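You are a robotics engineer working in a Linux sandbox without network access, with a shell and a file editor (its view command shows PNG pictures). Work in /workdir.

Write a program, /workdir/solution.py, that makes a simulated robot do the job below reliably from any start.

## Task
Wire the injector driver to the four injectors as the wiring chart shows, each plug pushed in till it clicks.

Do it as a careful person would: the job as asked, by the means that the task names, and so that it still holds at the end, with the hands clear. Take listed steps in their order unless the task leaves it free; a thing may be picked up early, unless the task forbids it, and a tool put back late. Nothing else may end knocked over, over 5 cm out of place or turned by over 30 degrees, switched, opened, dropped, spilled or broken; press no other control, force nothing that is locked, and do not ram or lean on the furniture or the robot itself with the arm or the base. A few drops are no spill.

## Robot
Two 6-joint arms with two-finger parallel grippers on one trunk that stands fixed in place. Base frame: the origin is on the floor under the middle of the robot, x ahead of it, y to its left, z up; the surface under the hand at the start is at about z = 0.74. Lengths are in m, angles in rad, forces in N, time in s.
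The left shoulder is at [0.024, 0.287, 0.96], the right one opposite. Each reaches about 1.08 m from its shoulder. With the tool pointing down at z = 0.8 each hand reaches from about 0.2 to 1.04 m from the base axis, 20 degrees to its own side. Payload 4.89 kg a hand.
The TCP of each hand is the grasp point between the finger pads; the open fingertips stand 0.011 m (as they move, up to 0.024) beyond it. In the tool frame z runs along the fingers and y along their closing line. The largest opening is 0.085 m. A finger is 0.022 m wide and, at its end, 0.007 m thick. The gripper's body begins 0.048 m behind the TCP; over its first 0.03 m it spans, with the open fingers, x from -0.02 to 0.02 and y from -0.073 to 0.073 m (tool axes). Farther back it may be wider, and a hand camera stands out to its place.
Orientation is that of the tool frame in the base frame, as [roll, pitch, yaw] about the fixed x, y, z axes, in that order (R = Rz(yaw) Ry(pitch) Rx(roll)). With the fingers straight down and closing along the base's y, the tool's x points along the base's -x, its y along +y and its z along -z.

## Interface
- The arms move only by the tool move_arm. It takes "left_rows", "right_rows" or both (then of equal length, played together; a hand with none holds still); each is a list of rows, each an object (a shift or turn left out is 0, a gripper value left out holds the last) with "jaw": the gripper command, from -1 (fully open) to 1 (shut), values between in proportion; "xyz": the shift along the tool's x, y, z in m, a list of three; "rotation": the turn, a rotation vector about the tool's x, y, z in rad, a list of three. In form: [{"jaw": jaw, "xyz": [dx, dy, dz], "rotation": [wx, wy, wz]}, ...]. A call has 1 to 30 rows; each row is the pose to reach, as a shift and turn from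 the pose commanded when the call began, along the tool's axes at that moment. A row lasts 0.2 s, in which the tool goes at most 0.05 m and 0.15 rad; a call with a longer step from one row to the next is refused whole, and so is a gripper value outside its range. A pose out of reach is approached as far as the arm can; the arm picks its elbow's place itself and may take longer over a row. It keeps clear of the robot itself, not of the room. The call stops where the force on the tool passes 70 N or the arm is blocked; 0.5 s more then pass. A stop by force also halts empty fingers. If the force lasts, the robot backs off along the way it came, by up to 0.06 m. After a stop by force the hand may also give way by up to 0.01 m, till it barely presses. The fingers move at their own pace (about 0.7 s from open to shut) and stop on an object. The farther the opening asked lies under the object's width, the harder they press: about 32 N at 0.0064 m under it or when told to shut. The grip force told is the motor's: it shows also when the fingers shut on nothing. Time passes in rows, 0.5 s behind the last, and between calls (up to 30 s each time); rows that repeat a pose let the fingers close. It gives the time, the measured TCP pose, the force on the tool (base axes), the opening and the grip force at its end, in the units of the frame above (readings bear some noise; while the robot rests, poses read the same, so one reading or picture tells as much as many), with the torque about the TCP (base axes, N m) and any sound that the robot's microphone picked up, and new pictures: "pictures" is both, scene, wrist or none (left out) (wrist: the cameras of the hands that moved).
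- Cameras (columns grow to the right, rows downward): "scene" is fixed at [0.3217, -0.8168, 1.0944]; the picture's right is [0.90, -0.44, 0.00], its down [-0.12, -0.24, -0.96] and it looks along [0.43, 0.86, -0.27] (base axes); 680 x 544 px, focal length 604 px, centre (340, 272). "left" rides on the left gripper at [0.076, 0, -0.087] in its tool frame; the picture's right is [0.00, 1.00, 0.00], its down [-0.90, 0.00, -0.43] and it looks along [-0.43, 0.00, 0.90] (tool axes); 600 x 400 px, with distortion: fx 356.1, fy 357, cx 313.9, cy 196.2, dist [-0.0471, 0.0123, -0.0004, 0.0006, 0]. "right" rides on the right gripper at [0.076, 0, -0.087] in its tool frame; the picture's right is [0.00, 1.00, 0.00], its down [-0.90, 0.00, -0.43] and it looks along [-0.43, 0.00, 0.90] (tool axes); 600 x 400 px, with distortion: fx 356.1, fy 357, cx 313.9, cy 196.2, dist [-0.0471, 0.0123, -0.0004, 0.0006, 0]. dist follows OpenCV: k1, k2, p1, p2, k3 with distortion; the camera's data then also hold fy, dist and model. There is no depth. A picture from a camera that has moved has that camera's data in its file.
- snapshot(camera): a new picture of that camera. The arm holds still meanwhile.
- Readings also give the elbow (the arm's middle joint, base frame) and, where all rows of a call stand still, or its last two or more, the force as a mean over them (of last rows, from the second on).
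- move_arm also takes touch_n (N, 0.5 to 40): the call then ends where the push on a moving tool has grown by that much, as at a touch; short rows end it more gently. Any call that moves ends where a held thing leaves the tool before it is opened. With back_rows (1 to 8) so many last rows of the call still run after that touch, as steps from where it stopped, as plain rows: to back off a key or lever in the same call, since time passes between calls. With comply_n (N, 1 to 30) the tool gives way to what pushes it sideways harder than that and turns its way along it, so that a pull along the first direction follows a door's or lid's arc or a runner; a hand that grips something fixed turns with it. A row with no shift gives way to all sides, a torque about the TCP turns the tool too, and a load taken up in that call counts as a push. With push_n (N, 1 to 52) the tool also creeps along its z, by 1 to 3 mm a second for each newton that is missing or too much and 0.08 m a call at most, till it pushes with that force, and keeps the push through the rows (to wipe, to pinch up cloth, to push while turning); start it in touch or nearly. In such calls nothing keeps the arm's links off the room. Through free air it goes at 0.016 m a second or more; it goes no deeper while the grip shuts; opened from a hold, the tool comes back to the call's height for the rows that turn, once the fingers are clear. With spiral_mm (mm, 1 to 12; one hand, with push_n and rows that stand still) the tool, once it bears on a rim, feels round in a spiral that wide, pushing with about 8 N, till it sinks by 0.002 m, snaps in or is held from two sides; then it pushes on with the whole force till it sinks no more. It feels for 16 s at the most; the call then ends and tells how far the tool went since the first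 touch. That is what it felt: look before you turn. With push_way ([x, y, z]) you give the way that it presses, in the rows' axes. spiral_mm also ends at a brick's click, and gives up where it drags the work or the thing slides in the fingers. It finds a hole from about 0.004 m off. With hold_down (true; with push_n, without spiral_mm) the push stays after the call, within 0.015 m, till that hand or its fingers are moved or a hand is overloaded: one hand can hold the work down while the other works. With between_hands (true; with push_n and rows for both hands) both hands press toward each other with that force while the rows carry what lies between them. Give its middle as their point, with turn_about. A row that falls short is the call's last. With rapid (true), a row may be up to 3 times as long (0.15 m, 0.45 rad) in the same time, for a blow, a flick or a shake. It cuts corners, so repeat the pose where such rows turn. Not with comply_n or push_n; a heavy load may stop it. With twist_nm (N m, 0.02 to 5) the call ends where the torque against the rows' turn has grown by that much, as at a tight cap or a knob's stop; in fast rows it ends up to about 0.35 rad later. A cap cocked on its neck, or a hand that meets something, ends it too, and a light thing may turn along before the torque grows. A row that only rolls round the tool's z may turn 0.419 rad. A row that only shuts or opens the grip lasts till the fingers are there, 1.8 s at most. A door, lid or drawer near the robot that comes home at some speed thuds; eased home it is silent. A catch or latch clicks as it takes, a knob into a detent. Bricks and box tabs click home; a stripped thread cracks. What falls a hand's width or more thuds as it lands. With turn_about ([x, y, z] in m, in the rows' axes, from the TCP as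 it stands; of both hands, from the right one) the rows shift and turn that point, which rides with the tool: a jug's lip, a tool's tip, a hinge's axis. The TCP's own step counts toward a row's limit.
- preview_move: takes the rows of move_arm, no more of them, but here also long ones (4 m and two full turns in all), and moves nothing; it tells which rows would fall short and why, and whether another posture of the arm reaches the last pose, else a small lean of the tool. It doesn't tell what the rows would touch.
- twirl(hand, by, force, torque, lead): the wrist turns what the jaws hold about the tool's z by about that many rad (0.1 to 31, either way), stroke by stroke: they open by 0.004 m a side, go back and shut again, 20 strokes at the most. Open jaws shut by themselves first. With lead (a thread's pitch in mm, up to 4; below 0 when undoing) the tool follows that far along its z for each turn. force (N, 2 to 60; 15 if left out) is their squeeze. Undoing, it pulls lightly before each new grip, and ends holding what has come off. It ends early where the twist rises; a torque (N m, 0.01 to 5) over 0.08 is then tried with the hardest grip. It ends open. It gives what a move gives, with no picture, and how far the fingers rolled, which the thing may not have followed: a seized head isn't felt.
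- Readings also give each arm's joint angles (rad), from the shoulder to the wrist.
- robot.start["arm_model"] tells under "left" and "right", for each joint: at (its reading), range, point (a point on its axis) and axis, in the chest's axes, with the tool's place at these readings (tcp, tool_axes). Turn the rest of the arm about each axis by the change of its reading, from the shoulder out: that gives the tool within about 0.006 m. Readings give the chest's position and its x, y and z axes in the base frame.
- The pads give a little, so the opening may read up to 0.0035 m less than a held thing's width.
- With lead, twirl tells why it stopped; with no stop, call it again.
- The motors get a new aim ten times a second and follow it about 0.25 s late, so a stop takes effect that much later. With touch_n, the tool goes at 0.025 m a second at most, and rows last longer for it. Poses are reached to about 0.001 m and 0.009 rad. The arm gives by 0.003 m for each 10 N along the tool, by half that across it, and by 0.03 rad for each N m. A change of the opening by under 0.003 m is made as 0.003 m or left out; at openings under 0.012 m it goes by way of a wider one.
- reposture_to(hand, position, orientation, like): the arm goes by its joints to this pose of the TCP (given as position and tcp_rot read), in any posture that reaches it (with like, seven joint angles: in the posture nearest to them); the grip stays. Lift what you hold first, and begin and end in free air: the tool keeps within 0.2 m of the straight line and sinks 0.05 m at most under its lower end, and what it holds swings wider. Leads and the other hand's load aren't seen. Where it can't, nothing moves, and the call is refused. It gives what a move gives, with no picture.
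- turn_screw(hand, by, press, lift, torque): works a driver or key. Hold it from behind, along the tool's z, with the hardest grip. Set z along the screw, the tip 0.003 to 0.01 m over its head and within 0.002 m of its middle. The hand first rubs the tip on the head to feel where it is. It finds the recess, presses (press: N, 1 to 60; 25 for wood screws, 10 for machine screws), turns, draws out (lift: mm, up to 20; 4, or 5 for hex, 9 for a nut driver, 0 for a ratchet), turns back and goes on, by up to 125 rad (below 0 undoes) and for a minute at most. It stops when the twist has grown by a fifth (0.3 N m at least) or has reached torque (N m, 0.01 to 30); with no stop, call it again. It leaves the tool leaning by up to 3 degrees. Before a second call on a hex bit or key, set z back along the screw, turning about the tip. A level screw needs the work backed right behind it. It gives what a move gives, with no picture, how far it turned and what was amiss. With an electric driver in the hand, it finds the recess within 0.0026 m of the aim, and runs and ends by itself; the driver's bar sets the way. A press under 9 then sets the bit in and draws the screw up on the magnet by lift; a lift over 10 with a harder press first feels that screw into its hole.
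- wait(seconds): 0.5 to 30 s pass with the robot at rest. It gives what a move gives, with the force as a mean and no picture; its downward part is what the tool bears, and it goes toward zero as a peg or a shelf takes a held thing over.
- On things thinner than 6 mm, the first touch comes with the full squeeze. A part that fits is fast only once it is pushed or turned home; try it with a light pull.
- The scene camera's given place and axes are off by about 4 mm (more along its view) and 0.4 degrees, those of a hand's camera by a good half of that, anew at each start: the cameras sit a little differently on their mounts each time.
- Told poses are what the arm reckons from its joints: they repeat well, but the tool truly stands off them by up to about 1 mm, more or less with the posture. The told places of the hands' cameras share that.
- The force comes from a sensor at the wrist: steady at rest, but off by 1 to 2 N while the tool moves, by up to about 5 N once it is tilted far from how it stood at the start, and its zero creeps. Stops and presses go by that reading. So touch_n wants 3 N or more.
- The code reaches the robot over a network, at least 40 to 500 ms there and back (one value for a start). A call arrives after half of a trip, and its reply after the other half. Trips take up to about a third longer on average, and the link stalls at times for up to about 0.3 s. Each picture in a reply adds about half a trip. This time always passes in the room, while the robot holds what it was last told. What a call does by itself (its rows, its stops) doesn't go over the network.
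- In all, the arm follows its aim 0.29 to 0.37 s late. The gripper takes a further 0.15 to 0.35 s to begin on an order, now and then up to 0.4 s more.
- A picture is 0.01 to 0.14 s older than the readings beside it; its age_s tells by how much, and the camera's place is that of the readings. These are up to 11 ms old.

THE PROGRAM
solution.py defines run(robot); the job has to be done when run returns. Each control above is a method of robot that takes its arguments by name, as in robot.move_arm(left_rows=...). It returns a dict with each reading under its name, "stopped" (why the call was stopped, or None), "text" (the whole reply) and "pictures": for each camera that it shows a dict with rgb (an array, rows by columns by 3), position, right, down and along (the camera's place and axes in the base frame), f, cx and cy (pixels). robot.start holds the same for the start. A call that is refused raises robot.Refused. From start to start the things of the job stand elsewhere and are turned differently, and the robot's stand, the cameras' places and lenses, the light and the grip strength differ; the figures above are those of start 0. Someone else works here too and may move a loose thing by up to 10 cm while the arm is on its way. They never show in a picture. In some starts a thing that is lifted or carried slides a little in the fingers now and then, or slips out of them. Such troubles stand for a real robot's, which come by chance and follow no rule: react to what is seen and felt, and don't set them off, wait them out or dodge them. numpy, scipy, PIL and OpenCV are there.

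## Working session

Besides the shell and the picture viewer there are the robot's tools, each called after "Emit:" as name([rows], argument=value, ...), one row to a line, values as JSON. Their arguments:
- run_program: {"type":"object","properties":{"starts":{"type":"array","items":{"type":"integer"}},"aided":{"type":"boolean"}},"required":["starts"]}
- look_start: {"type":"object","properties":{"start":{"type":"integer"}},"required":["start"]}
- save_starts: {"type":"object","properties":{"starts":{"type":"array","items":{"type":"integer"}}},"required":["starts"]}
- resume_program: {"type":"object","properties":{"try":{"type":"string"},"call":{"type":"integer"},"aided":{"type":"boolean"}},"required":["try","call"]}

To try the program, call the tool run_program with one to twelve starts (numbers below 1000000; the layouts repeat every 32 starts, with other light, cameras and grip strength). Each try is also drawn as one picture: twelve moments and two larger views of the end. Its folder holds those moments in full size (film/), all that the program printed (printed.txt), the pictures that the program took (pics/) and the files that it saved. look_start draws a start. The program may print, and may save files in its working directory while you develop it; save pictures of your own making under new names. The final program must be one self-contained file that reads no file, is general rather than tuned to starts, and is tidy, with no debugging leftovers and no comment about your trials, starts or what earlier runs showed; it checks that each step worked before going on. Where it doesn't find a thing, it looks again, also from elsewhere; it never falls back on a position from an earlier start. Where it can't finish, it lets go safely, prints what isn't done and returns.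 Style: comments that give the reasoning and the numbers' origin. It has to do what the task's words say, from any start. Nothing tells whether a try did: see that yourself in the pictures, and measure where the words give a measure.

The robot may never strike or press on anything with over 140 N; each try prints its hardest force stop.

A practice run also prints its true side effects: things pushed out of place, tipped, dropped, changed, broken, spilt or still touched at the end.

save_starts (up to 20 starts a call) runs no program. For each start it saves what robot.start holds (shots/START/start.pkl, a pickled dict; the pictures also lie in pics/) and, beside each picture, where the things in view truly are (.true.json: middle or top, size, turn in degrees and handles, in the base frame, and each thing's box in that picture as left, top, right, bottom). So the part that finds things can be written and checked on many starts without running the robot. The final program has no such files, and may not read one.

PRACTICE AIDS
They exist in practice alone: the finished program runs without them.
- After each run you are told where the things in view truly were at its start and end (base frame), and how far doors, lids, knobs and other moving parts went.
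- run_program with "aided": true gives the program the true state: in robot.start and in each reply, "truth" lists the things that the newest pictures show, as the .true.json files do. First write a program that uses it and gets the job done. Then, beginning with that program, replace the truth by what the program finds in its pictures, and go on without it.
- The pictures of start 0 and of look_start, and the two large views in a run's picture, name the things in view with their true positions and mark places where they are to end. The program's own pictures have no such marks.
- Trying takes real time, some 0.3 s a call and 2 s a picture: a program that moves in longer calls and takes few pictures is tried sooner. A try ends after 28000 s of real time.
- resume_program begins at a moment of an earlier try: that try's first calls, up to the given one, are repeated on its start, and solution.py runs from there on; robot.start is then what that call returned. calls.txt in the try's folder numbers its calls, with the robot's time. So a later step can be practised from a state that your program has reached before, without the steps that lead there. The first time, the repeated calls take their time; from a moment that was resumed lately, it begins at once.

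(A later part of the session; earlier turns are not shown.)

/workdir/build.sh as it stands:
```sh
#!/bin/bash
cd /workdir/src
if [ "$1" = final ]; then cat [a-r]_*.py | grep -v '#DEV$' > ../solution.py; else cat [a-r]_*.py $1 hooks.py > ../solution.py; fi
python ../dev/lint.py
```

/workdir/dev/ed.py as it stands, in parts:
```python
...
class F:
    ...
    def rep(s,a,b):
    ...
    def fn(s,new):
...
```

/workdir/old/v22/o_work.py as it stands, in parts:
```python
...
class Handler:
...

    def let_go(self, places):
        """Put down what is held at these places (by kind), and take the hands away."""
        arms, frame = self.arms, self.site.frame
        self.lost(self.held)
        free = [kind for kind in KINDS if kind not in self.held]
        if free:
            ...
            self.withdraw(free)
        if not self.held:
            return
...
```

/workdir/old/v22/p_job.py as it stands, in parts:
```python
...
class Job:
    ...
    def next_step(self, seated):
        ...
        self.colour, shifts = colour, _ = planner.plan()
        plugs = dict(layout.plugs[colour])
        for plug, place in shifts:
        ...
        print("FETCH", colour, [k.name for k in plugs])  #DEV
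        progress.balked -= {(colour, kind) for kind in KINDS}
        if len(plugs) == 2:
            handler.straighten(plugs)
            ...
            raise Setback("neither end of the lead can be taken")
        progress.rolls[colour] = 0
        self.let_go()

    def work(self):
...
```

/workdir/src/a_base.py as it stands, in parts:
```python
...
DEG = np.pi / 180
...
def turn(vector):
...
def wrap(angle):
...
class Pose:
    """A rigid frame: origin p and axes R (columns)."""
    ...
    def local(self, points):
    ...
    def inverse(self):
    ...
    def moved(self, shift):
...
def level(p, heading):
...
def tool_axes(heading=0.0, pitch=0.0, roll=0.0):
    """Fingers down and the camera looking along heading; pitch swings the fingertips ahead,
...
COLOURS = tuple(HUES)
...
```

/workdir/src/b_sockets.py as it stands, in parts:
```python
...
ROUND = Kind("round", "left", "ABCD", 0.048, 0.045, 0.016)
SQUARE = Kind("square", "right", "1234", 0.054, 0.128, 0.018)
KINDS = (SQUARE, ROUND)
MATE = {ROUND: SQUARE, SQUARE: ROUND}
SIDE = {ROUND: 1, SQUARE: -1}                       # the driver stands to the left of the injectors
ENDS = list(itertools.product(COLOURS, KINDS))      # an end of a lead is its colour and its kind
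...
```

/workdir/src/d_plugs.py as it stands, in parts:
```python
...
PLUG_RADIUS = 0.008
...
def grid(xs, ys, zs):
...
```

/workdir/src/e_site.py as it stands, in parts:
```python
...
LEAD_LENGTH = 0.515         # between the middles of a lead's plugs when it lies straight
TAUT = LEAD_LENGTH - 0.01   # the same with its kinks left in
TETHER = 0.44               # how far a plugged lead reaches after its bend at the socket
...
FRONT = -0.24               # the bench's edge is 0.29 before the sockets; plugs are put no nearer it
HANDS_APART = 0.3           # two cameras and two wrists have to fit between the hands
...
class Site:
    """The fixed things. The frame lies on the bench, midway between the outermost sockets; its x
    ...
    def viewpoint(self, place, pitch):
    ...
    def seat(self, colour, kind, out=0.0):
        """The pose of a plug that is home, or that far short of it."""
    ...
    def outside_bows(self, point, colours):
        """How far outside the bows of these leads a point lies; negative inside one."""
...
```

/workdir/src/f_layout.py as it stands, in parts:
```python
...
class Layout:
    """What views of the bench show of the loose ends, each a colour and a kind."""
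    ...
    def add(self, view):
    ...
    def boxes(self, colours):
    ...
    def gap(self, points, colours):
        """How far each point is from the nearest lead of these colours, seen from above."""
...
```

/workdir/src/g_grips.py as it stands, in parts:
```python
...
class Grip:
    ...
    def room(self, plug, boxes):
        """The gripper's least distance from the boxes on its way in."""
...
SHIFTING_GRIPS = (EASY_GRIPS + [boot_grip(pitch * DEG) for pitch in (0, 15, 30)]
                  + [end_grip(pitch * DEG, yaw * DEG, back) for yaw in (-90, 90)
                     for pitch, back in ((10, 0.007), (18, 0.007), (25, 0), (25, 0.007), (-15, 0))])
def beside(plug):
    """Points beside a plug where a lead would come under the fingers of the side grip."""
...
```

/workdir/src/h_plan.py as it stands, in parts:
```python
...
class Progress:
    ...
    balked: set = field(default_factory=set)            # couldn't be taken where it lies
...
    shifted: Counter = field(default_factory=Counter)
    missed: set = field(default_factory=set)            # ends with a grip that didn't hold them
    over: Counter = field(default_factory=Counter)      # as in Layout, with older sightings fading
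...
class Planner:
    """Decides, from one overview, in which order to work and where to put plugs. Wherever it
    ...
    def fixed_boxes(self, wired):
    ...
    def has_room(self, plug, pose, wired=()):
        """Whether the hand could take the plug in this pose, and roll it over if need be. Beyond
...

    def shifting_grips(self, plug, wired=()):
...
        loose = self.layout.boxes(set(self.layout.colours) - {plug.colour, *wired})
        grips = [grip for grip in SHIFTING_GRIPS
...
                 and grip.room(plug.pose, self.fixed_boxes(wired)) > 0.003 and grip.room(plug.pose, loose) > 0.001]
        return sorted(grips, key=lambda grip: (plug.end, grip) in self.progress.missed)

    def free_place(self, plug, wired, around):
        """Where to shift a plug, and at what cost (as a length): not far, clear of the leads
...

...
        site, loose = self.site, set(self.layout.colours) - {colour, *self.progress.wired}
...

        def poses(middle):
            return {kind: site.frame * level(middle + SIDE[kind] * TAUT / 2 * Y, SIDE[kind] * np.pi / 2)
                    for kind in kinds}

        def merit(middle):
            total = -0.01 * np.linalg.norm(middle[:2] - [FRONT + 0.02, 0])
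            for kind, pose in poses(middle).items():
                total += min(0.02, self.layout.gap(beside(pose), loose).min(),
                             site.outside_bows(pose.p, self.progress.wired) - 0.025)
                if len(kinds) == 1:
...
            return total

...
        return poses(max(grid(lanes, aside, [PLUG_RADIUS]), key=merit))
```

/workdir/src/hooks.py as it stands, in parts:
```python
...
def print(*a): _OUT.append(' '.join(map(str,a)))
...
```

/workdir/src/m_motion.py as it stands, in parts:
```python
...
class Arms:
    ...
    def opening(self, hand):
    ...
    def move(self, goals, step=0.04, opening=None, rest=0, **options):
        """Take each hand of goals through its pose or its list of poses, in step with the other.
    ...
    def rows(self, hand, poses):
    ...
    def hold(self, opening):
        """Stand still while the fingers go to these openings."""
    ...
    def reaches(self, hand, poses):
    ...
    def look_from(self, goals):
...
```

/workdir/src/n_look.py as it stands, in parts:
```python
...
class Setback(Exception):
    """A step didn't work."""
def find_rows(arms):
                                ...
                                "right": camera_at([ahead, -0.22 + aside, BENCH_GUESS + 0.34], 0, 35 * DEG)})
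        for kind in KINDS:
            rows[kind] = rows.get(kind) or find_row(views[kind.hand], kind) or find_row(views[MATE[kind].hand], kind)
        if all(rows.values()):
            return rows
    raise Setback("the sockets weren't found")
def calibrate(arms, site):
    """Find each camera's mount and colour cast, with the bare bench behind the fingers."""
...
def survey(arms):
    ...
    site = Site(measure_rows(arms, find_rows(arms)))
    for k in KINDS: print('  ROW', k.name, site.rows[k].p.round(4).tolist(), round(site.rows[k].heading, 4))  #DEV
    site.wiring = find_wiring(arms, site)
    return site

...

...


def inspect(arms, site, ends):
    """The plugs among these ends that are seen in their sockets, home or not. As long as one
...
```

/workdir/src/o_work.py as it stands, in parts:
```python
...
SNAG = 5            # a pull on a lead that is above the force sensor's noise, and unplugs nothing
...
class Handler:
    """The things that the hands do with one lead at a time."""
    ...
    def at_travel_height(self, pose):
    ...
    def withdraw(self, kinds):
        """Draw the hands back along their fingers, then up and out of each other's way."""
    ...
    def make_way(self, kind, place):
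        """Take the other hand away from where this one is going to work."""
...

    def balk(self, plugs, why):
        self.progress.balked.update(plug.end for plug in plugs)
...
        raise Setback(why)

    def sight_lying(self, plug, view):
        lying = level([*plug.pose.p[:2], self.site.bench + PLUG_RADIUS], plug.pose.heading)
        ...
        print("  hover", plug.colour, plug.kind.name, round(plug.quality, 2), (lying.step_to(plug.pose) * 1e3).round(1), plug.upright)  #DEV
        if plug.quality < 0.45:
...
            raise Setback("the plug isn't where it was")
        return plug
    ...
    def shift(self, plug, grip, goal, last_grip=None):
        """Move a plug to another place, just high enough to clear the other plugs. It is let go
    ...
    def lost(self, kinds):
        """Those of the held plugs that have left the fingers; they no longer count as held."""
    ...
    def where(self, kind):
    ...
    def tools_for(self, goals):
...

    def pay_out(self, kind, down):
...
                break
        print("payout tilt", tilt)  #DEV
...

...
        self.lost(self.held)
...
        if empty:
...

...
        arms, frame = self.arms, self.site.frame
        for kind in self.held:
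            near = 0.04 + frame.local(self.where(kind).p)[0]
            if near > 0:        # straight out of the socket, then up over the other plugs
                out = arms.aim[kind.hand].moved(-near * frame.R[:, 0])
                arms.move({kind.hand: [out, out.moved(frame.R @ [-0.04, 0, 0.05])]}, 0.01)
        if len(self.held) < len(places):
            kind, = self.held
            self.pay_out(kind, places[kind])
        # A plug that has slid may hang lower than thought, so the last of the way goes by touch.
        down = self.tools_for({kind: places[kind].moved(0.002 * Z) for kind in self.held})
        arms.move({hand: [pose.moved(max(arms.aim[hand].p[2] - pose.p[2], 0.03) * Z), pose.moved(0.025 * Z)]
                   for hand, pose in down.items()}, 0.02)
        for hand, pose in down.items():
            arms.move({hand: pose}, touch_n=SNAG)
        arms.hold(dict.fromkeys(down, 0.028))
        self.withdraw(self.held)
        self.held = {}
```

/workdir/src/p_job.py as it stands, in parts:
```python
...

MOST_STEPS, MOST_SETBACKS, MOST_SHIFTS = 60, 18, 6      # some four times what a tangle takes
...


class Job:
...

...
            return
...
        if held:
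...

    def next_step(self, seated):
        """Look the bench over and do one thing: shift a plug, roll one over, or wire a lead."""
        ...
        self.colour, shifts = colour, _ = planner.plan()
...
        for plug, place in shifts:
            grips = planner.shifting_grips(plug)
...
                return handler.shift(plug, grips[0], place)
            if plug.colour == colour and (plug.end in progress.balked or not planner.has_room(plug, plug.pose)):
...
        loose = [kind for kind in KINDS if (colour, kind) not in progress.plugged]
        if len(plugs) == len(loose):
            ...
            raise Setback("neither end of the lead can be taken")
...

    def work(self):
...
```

```bash
cd /workdir; cp -r src old/v22; cd dev; python - <<'EOF'
from ed import F
w=F('o_work.py')
w.fn('''
    def balk(self, plugs, why):
        self.progress.balked.update(plug.end for plug in plugs)
        self.progress.failed.update(plug.end for plug in plugs)
        raise Setback(why)
''')
w.rep('''        if plug.quality < 0.45:
            raise''','''        if plug.quality < 0.45:
            self.progress.failed[plug.end] += 1
            raise''')
w.fn('''
    def pay_out(self, kind, down):
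        """Raise a lead by one end till it hangs free and clear of the wired ones, and lay it straight
        across the bench. The hand comes down on an arc round the other end, so that the lead is
        drawn and never pushed. High up it tilts toward its own side as far as its reach demands."""
        arc = [TAUT * np.array([np.cos(angle) - 1, 0, 0.94 * np.sin(angle)]) for angle in np.arange(72, 0, -12) * DEG]
        points = [[-0.35, 0.1 * SIDE[kind], HANG + 0.07], [-0.44, 0, HANG + 0.02], *arc]
        for tilt in (0, 0.3, 0.6, 0.9, 1.2):
            way = [Pose(down(point), down.R @ turn(tilt * point[2] / HANG * Y)) * self.held[kind].inverse()
                   for point in points]
            if self.arms.reaches(kind.hand, way):
                break
        print("payout tilt", tilt)  #DEV
        self.make_way(kind, way[1].p)
        if self.arms.move({kind.hand: [self.at_travel_height(self.arms.aim[kind.hand]), way[0]]}, touch_n=SNAG + 2):
            self.arms.move({kind.hand: way[1:]}, 0.02)
''')
w.t=w.t[:w.t.index('    def let_go(self, places):')]+'''    def clear_empty_hands(self):
        self.lost(self.held)
        empty = [kind for kind in KINDS if kind not in self.held]
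        if empty:
            self.arms.hold({kind.hand: max(0.028, self.arms.opening(kind.hand) + 0.008) for kind in empty})
            self.withdraw(empty)

    def put_down(self, places):
        """Lay the held lead's ends at these places (by kind), and take the hands away."""
        arms, frame = self.arms, self.site.frame
        for kind in self.held:
            near = 0.04 + frame.local(self.where(kind).p)[0]
            if near > 0:        # straight out of the socket, then up over the other plugs
                out = arms.aim[kind.hand].moved(-near * frame.R[:, 0])
                arms.move({kind.hand: [out, out.moved(frame.R @ [-0.04, 0, 0.05])]}, 0.01)
        if len(self.held) < len(places):
            kind, = self.held
            self.pay_out(kind, places[kind])
        # A plug that has slid may hang lower than thought, so the last of the way goes by touch.
        down = self.tools_for({kind: places[kind].moved(0.002 * Z) for kind in self.held})
        arms.move({hand: [pose.moved(max(arms.aim[hand].p[2] - pose.p[2], 0.03) * Z), pose.moved(0.025 * Z)]
                   for hand, pose in down.items()}, 0.02)
        for hand, pose in down.items():
            arms.move({hand: pose}, touch_n=SNAG)
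        arms.hold(dict.fromkeys(down, 0.028))
        self.withdraw(self.held)
        self.held = {}


'''; w.w()
e=F('e_site.py')
e.rep('''FRONT = -0.24 ''','''HANG = 0.48                 # how far a lead hangs down from a plug that is held level
FRONT = -0.24 ''')
h=F('h_plan.py')
h.rep('''    shifted: Counter = field(default_factory=Counter)
''','''    failed: Counter = field(default_factory=Counter)    # tries to take it, since the lead was last laid out
    shifted: Counter = field(default_factory=Counter)
''')
h.fn('''
    def shifting_grips(self, plug, wired=()):
        """The grips to shift the plug by that have room and let the wrist turn it outward, best
        first. There are none for a plug that points back along its lead: turned the wrong way
        round, it would put a loop in that."""
        outward = SIDE[plug.kind] * np.pi / 2
        askew = wrap(plug.pose.heading - self.site.frame.heading - outward)
        loose = self.layout.boxes(set(self.layout.colours) - {plug.colour, *wired})
        grips = [grip for grip in SHIFTING_GRIPS
                 if abs(askew) < 150 * DEG and max(abs(outward + grip.yaw), abs(outward + grip.yaw + askew)) < 120 * DEG
                 and grip.room(plug.pose, self.fixed_boxes(wired)) > 0.003 and grip.room(plug.pose, loose) > 0.001]
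        return sorted(grips, key=lambda grip: (plug.end, grip) in self.progress.missed)
''')
h.fn('''
    def resting_places(self, colour, held, lying):
        """Where to lay the ends of a lead that are neither plugged nor lying (plugs by kind): clear
        of the other leads, and with little slack, or the lead would bulge over the bench's edge."""
        site, loose = self.site, set(self.layout.colours) - {colour, *self.progress.wired}
        kinds = [kind for kind in KINDS if (colour, kind) not in self.progress.plugged and kind not in lying]

        def poses(middle):
            return {kind: site.frame * level(middle + SIDE[kind] * TAUT / 2 * Y, SIDE[kind] * np.pi / 2)
                    for kind in kinds}

        def merit(middle):
            total = -0.01 * np.linalg.norm(middle[:2] - [FRONT + 0.02, 0])
            for kind, pose in poses(middle).items():
                total += min(0.02, self.layout.gap(beside(pose), loose).min(),
                             site.outside_bows(pose.p, self.progress.wired) - 0.025)
                if len(kinds) == 1:
                    mate, least, most = ((lying[MATE[kind]].pose, LEAD_LENGTH, LEAD_LENGTH + 0.06) if lying
                                         else (site.seat(colour, MATE[kind]), TETHER - 0.06, TETHER))
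                    span = np.linalg.norm(mate.p - pose.p)
                    total -= 5 * abs(span - np.clip(span, least, most))
            return total

        lanes, aside = np.arange(FRONT, -0.11, 0.01), np.linspace(-0.2, 0.2, 21)
        if len(kinds) == 2:     # a hand that pays a lead out can hang it no farther over than the middle
            lanes, aside = lanes[:5], aside / 4 if len(held) == 2 else aside / 10 + 0.2 * SIDE[held[0]]
        return poses(max(grid(lanes, aside, [PLUG_RADIUS]), key=merit))
''')
n=F('n_look.py')
n.rep('''def inspect(arms, site, ends):''','''def find_fallen(arms, site, colour, kind, wired):
    """The plug that a hand has lost (by kind), if it lies on the open bench and points outward."""
    layout = Layout(site, {(colour, kind)})
    for ahead in (-0.28, -0.16):
        goal = site.viewpoint([ahead, 0.28 * SIDE[kind], 0.36], -8)
        layout.add(arms.look_from({kind.hand: goal})[kind.hand])
    return {kind: plug for plug in layout.plugs[colour].values()
            if site.outside_bows(plug.pose.p, wired) > 0.02
            and SIDE[kind] * plug.pose.R[:, 0] @ site.frame.R[:, 1] > 0.3}


def inspect(arms, site, ends):''')
j=F('p_job.py')
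j.fn('''
    def let_go(self, anew=False):
        """Put down what is held. A lead that is held by one end only is laid out anew if that is
        asked for, or if its other end isn't seen to lie well."""
        if not self.planner:
            return
        self.handler.clear_empty_hands()
        held, lying = list(self.handler.held), {}
        if len(held) == 1 and not anew and (self.colour, MATE[held[0]]) not in self.progress.plugged:
            lying = find_fallen(self.arms, self.site, self.colour, MATE[held[0]], self.progress.wired)
            print("fallen", [(self.site.frame.local(p.pose.p) * 1e3).round() for p in lying.values()])  #DEV
        if held:
            self.handler.put_down(self.planner.resting_places(self.colour, held, lying))
''')
j.span('''        plugs = dict(layout.plugs[colour])''','''        loose = [kind''','''        plugs = {kind: plug for kind, plug in layout.plugs[colour].items() if progress.failed[plug.end] < MOST_TRIES}
        for plug, place in shifts:
            grips = planner.shifting_grips(plug)
            if grips and progress.shifted[plug.end] < MOST_SHIFTS and progress.failed[plug.end] < MOST_TRIES:
                return handler.shift(plug, grips[0], place)
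            if plug.colour == colour and (plug.end in progress.balked or not planner.has_room(plug, plug.pose)):
                plugs.pop(plug.kind, None)
''')
j.rep('''        progress.balked -= {(colour, kind) for kind in KINDS}
''','''        for kind in KINDS:
            progress.balked.discard((colour, kind))
            progress.failed[colour, kind] = min(progress.failed[colour, kind], MOST_TRIES - 1)
''')
j.rep('''        progress.rolls[colour] = 0
        self.let_go()
''','''        progress.rolls[colour] = progress.failed[colour, ROUND] = progress.failed[colour, SQUARE] = 0
        self.let_go(anew=True)
''')
j.rep('''what a tangle takes
''','''what a tangle takes
MOST_TRIES = 4                                          # at one plug, before its other end is used instead
''')
EOF
cd ..; ./build.sh; sed -n 22,75p src/p_job.py
```

```text
                    break
            self.progress.lean[colour, kind] = lean
        print("  pitch", [round(p / DEG) for p in self.progress.lean.values()])  #DEV

    def let_go(self, anew=False):
        """Put down what is held. A lead that is held by one end only is laid out anew if that is
        asked for, or if its other end isn't seen to lie well."""
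        if not self.planner:
            return
        self.handler.clear_empty_hands()
        held, lying = list(self.handler.held), {}
        if len(held) == 1 and not anew and (self.colour, MATE[held[0]]) not in self.progress.plugged:
            lying = find_fallen(self.arms, self.site, self.colour, MATE[held[0]], self.progress.wired)
            print("fallen", [(self.site.frame.local(p.pose.p) * 1e3).round() for p in lying.values()])  #DEV
        if held:
            self.handler.put_down(self.planner.resting_places(self.colour, held, lying))

    def next_step(self, seated):
        """Look the bench over and do one thing: shift a plug, roll one over, or wire a lead."""
        progress, handler = self.progress, self.handler
        layout = overview(self.arms, self.site, set(ENDS) - progress.plugged)
        progress.over = layout.over + Counter({pair: 0.6 * count for pair, count in progress.over.items()})
        self.planner = planner = Planner(self.site, layout, progress)
        self.colour, shifts = colour, _ = planner.plan()
        plugs = {kind: plug for kind, plug in layout.plugs[colour].items() if progress.failed[plug.end] < MOST_TRIES}
        for plug, place in shifts:
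            grips = planner.shifting_grips(plug)
            if grips and progress.shifted[plug.end] < MOST_SHIFTS and progress.failed[plug.end] < MOST_TRIES:
                return handler.shift(plug, grips[0], place)
            if plug.colour == colour and (plug.end in progress.balked or not planner.has_room(plug, plug.pose)):
                plugs.pop(plug.kind, None)
        loose = [kind for kind in KINDS if (colour, kind) not in progress.plugged]
        if len(plugs) == len(loose):
            if all(plug.upright for plug in plugs.values()):
                return handler.wire(colour, plugs)
            progress.rolls[colour] += 1
            if progress.rolls[colour] <= 2:
                return handler.roll_over(plugs[SQUARE]) or handler.wire(colour, plugs)
            if len(plugs) == 1:
                plugs = {}

        # An end is out of sight or out of the hand's reach, or the square plug springs back because
        # its lead isn't free to roll with it. Lay the lead out anew, by the ends that can be had.
        print("FETCH", colour, [k.name for k in plugs])  #DEV
        for kind in KINDS:
            progress.balked.discard((colour, kind))
            progress.failed[colour, kind] = min(progress.failed[colour, kind], MOST_TRIES - 1)
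        if len(plugs) == 2:
            handler.straighten(plugs)
        elif plugs:
            handler.take(plugs)
        elif len(loose) == 1:
            handler.unplug(seated[colour, MATE[loose[0]]])
        else:
```

```bash
cd /workdir/dev; python - <<'EOF'
from ed import F
j=F('p_job.py')
j.rep('''            progress.failed[colour, kind] = min(progress.failed[colour, kind], MOST_TRIES - 1)
''','''            progress.failed[colour, kind] = progress.rolls[colour] = 0
''')
j.rep('''        progress.rolls[colour] = progress.failed[colour, ROUND] = progress.failed[colour, SQUARE] = 0
''','')
EOF
cd ..; cat > src/x_exp.py <<'EOF'

def run(robot):
    job=Job(robot); arms=job.arms
    site=job.site=Site({SQUARE:level([0.814,-0.1612,0.8674],-0.0016),ROUND:level([0.8149,0.13,0.7852],0.0007)})
    site.wiring={c:{ROUND:i,SQUARE:j} for c,i,j in zip(COLOURS,range(4),(0,2,3,1))}
    h=job.handler=Handler(arms,site,job.progress)
    h.held[ROUND]=Pose([-0.003,0,0.019],tool_axes(0,7*DEG).T)
    job.progress.plugged={(c,k) for c in('red','yellow') for k in KINDS}; job.colour='green'
    job.planner=Planner(site,Layout(site,set()),job.progress)
    job.let_go(anew=True)
    Job(robot).arms
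    j2=Job(robot); j2.arms=arms; j2.progress.plugged=set(job.progress.plugged); j2.work(); print(j2.progress.wired)
EOF
./build.sh x_exp.py
```

```text
(no output)
```

Emit:
resume_program(try="022_start123", call=203)

```text
start 123: the program ran to its end; ended at 409 s after 67 calls; force stops 0; side effects: none; picture: runs/024_start123/film.png
truly, at the start (base frame, m): red injector lead middle [0.733, 0.091, 0.743]; red round plug middle [0.693, 0.346, 0.748], turned 9.0 degrees; red square plug middle [0.772, -0.163, 0.748], turned -171.0 degrees; yellow injector lead middle [0.654, -0.106, 0.744]; yellow round plug middle [0.754, 0.118, 0.748], turned -40.0 degrees; yellow square plug middle [0.636, -0.358, 0.748], turned -178.0 degrees; green injector lead middle [0.633, 0.05, 0.743]; green round plug middle [0.603, 0.306, 0.748], turned 5.0 degrees; green square plug middle [0.665, -0.205, 0.748], turned -173.0 degrees; blue injector lead middle [0.564, 0.061, 0.743]; blue round plug middle [0.558, 0.319, 0.748], turned 1.0 degrees; blue square plug middle [0.57, -0.196, 0.748], turned -179.0 degrees
truly, at the end (base frame, m): red injector lead middle [0.695, 0.057, 0.786]; red round plug middle [0.801, 0.202, 0.785], turned -90.0 degrees; red square plug middle [0.801, -0.079, 0.868], turned -90.0 degrees; yellow injector lead middle [0.707, -0.017, 0.796]; yellow round plug middle [0.801, 0.154, 0.785], turned -90.0 degrees; yellow square plug middle [0.801, -0.187, 0.868], turned -91.0 degrees; green injector lead middle [0.609, 0.164, 0.743]; green round plug middle [0.593, 0.413, 0.749], turned -3.0 degrees; green square plug middle [0.544, -0.058, 0.748], turned 134.0 degrees; blue injector lead middle [0.564, 0.061,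 0.743]; blue round plug middle [0.558, 0.319, 0.748], turned 1.0 degrees; blue square plug middle [0.57, -0.196, 0.748], turned -179.0 degrees
e(find_rows(arms)))
                         ~~~~~~~~~^^^^^^
  File "solution.py", line 1141, in find_rows
    raise Setback("the sockets weren't found")
<run_path>.Setback: the sockets weren't found
 | cpu 36
```

```bash
cd /workdir; head -14 runs/024_start123/log.txt | cut -c1-200; grep 'lies\|drag\|Once\|roll' runs/024_start123/log.txt | grep -v '#'; cd dev; python top.py 024_start123
```

```text
  #1 t288 clear_empty_hands | r [604.7 -248.9 828.2] e[0.0 -0.2 0.1] a2 F[0.2 0.2 0.9] w28.1
  #2 t292 withdraw | r [690.0 -359.9 1012.7] e[-0.0 0.1 -0.1] a3 F[-1.2 0.1 0.2] w28.1
payout tilt 0
  #4 t293 make_way | r [669.6 -393.2 1012.4] e[-0.4 -0.4 -0.4] a4 F[-0.9 0.3 -0.2] w28.1
  #5 t316 pay_out | l [493.8 58.0 1316.1] e[-0.6 0.7 -0.2] a5 F[0.5 0.4 -0.7] w15.8
  #6 t323 pay_out | l [594.3 288.1 1070.7] e[-0.2 0.9 0.8] a3 F[0.5 0.0 -0.1] w15.8
  #7 t326 pay_out | l [594.3 396.1 865.0] e[-0.2 -0.1 0.0] a3 F[0.3 0.1 -0.3] w15.8
  #8 t328 put_down | l [594.8 407.5 793.0] e[0.2 0.3 -0.3] a3 F[0.3 0.5 -0.3] w15.8
  #9 t330 put_down | l [594.2 407.2 768.2] e[-0.4 -0.0 -0.1] a3 F[0.1 0.1 -0.2] w15.8
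  #10 t332 put_down | l [594.2 407.2 768.2] e[-0.4 -0.0 -0.1] a3 F[0.2 0.2 0.2] w27.7
  #11 t336 withdraw | l [690.1 320.0 1013.5] e[-0.2 0.0 0.7] a2 F[-0.1 0.5 -0.3] w27.7
  #14 t340 look_from | l [609.5 100.0 1016.6] e[-0.9 0.0 0.2] a3 F[0.3 0.5 0.0] w85.1 | r [611.6 -219.8 1052.3] e[-0.4 0.2 0.1] a6 F[-0.1 1.8 0.9] w85.1
  #15 [view 0 left look_from]
  #16 [view 1 right look_from]Traceback (most recent call last):
  File "/workdir/dev/top.py", line 3, in <module>
    r=sys.argv[1]; V=views(r); site=site_of(r)
                                    ~~~~~~~^^^
  File "/workdir/dev/lib.py", line 27, in site_of
    site=Site({k:r[k.name] for k in KINDS}); site.wiring={c:{ROUND:i,SQUARE:j} for c,i,j in zip(COLOURS,range(4),(0,2,3,1))}; return site
                 ~^^^^^^^^
KeyError: 'square'
```

View /workdir/v/a.png

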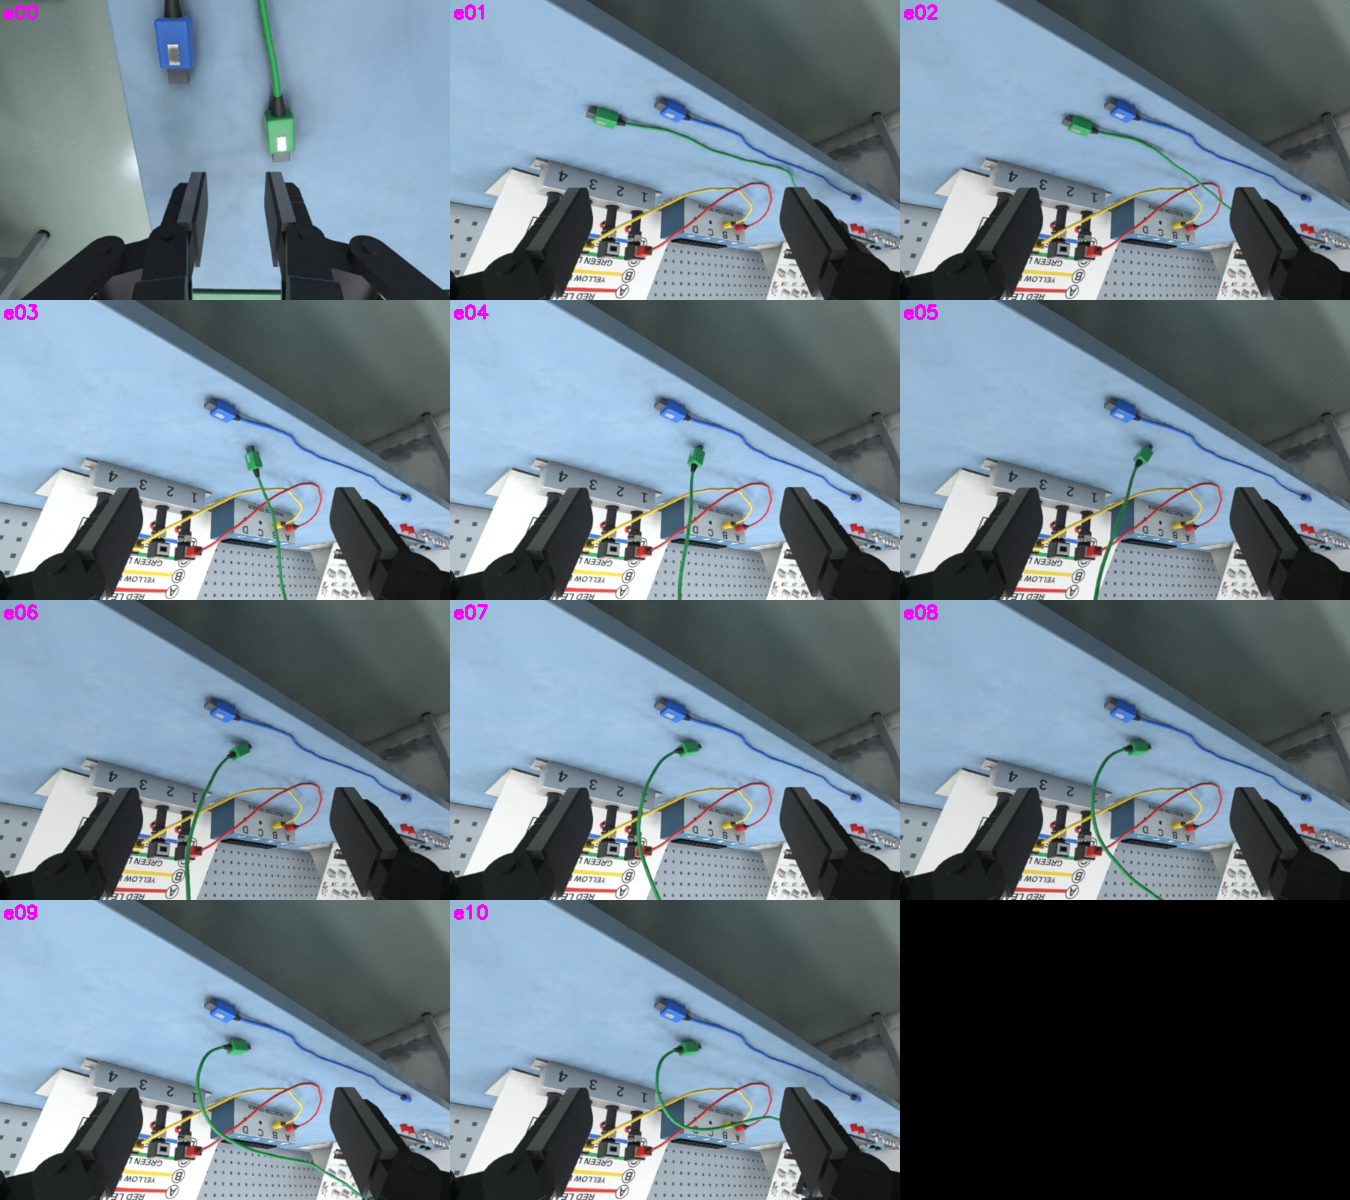

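```bash
cd /workdir/dev; python - <<'EOF'
from ed import F
w=F('o_work.py')
w.rep('[[-0.35, 0.1 * SIDE[kind], HANG + 0.07], [-0.44, 0, HANG + 0.02], *arc]','[[-0.38, 0.04 * SIDE[kind], HANG + 0.07], [-0.44, 0, HANG + 0.04], *arc]')
x=F('x_exp.py')
x.t=x.t[:x.t.index('    Job(robot).arms')]+'''    for k in KINDS: print('  ROW', k.name, site.rows[k].p.round(4).tolist(), round(site.rows[k].heading, 4))
    calibrate(arms,site); job.prepare=lambda:None; job.progress.lean={e:7*DEG for e in ENDS}; job.work(); print(job.progress.wired)
'''; x.w()
EOF
cd ..; ./build.sh x_exp.py
```

```text
long [1681]
```

Emit:
resume_program(try="022_start123", call=203)

```text
start 123: the program ran to its end; ended at 544 s after 145 calls; force stops 0; side effects: none; picture: runs/025_start123/film.png
truly, at the start (base frame, m): red injector lead middle [0.733, 0.091, 0.743]; red round plug middle [0.693, 0.346, 0.748], turned 9.0 degrees; red square plug middle [0.772, -0.163, 0.748], turned -171.0 degrees; yellow injector lead middle [0.654, -0.106, 0.744]; yellow round plug middle [0.754, 0.118, 0.748], turned -40.0 degrees; yellow square plug middle [0.636, -0.358, 0.748], turned -178.0 degrees; green injector lead middle [0.633, 0.05, 0.743]; green round plug middle [0.603, 0.306, 0.748], turned 5.0 degrees; green square plug middle [0.665, -0.205, 0.748], turned -173.0 degrees; blue injector lead middle [0.564, 0.061, 0.743]; blue round plug middle [0.558, 0.319, 0.748], turned 1.0 degrees; blue square plug middle [0.57, -0.196, 0.748], turned -179.0 degrees
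truly, at the end (base frame, m): red injector lead middle [0.698, 0.059, 0.782]; red round plug middle [0.801, 0.202, 0.785], turned -90.0 degrees; red square plug middle [0.801, -0.079, 0.868], turned -90.0 degrees; yellow injector lead middle [0.708, -0.018, 0.793]; yellow round plug middle [0.801, 0.154, 0.785], turned -90.0 degrees; yellow square plug middle [0.801, -0.187, 0.868], turned -91.0 degrees; green injector lead middle [0.706, -0.072, 0.8]; green round plug middle [0.801, 0.106, 0.785], turned -90.0 degrees; green square plug middle [0.801, -0.241, 0.868], turned -90.0 degrees; blue injector lead middle [0.681, -0.045, 0.787]; blue round plug middle [0.801, 0.058, 0.785], turned -90.0 degrees; blue square plug middle [0.801, -0.133, 0.868], turned -90.0 degrees; wiring chart middle [1.009, -0.114, 0.873], turned -97.0 degrees
['red', 'yellow', 'green', 'blue'] | cpu 6
```

```bash
cd /workdir; head -12 runs/025_start123/log.txt | cut -c1-200; grep 'lies\|drag\|Once\|roll' runs/025_start123/log.txt | grep -v '#'; cd dev; python top.py 025_start123
```

```text
  #1 t288 clear_empty_hands | r [604.7 -248.9 828.2] e[0.0 -0.2 0.1] a2 F[0.2 0.2 0.9] w28.1
  #2 t292 withdraw | r [690.1 -359.7 1012.3] e[0.1 0.3 -0.5] a3 F[-0.9 0.1 0.2] w28.1
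payout tilt 0.3
  #5 t294 make_way | r [670.0 -386.6 1013.1] e[0.0 0.0 0.3] a4 F[-0.9 0.7 0.7] w28.1
  #6 t317 pay_out | l [553.4 34.3 1317.5] e[-1.0 0.5 0.5] a3 F[0.0 -0.3 -1.0] w15.8
  #7 t324 pay_out | l [594.2 331.2 1017.2] e[-0.3 -0.1 -0.1] a3 F[0.6 0.1 -0.5] w15.8
  #8 t326 pay_out | l [594.6 397.1 865.2] e[0.1 -0.2 -0.1] a8 F[0.7 0.3 0.4] w15.8
  #9 t328 put_down | l [594.3 407.2 793.1] e[-0.3 -0.0 -0.2] a5 F[0.5 0.4 -0.4] w15.8
  #10 t330 put_down | l [594.6 407.4 768.6] e[0.0 0.2 0.3] a5 F[0.1 0.4 0.4] w15.8 !! stopped in row 1 (left hand): the force on the tool changed by as much as was asked; the commanded pose now lies o
  #11 t332 put_down | l [594.6 407.4 768.6] e[0.0 0.0 0.0] a0 F[0.3 0.3 0.0] w27.7
  #12 t337 withdraw | l [689.8 318.6 1013.4] e[-0.5 -1.4 0.6] a6 F[0.0 0.4 -0.3] w27.7
  ROW square [0.814, -0.1612, 0.8674] -0.0016
  lies green square [-227.  -57.] -119 q0.89 True round [-222.  435.] 81 q0.74 True
  lies blue square [-245. -178.] -89 q0.97 True round [-257.  340.] 89 q0.89 True
  lies blue square [-245. -178.] -87 q0.84 True round [-257.  340.] 89 q0.92 True
2
```

View /workdir/v/a.png

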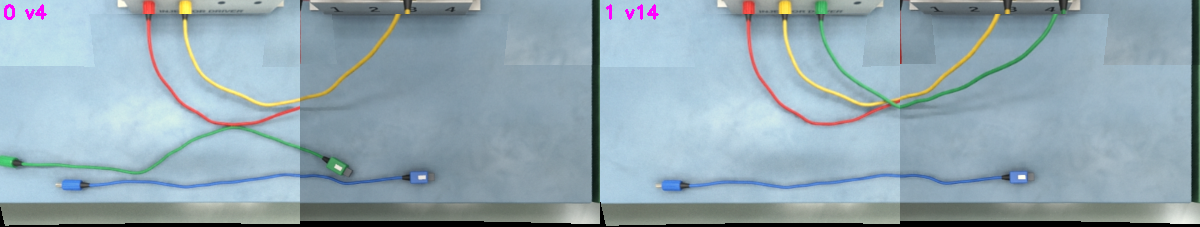

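```bash
cd /workdir; mv src/x_exp.py old/x_exp2.py; ./build.sh
```

```text
(no output)
```

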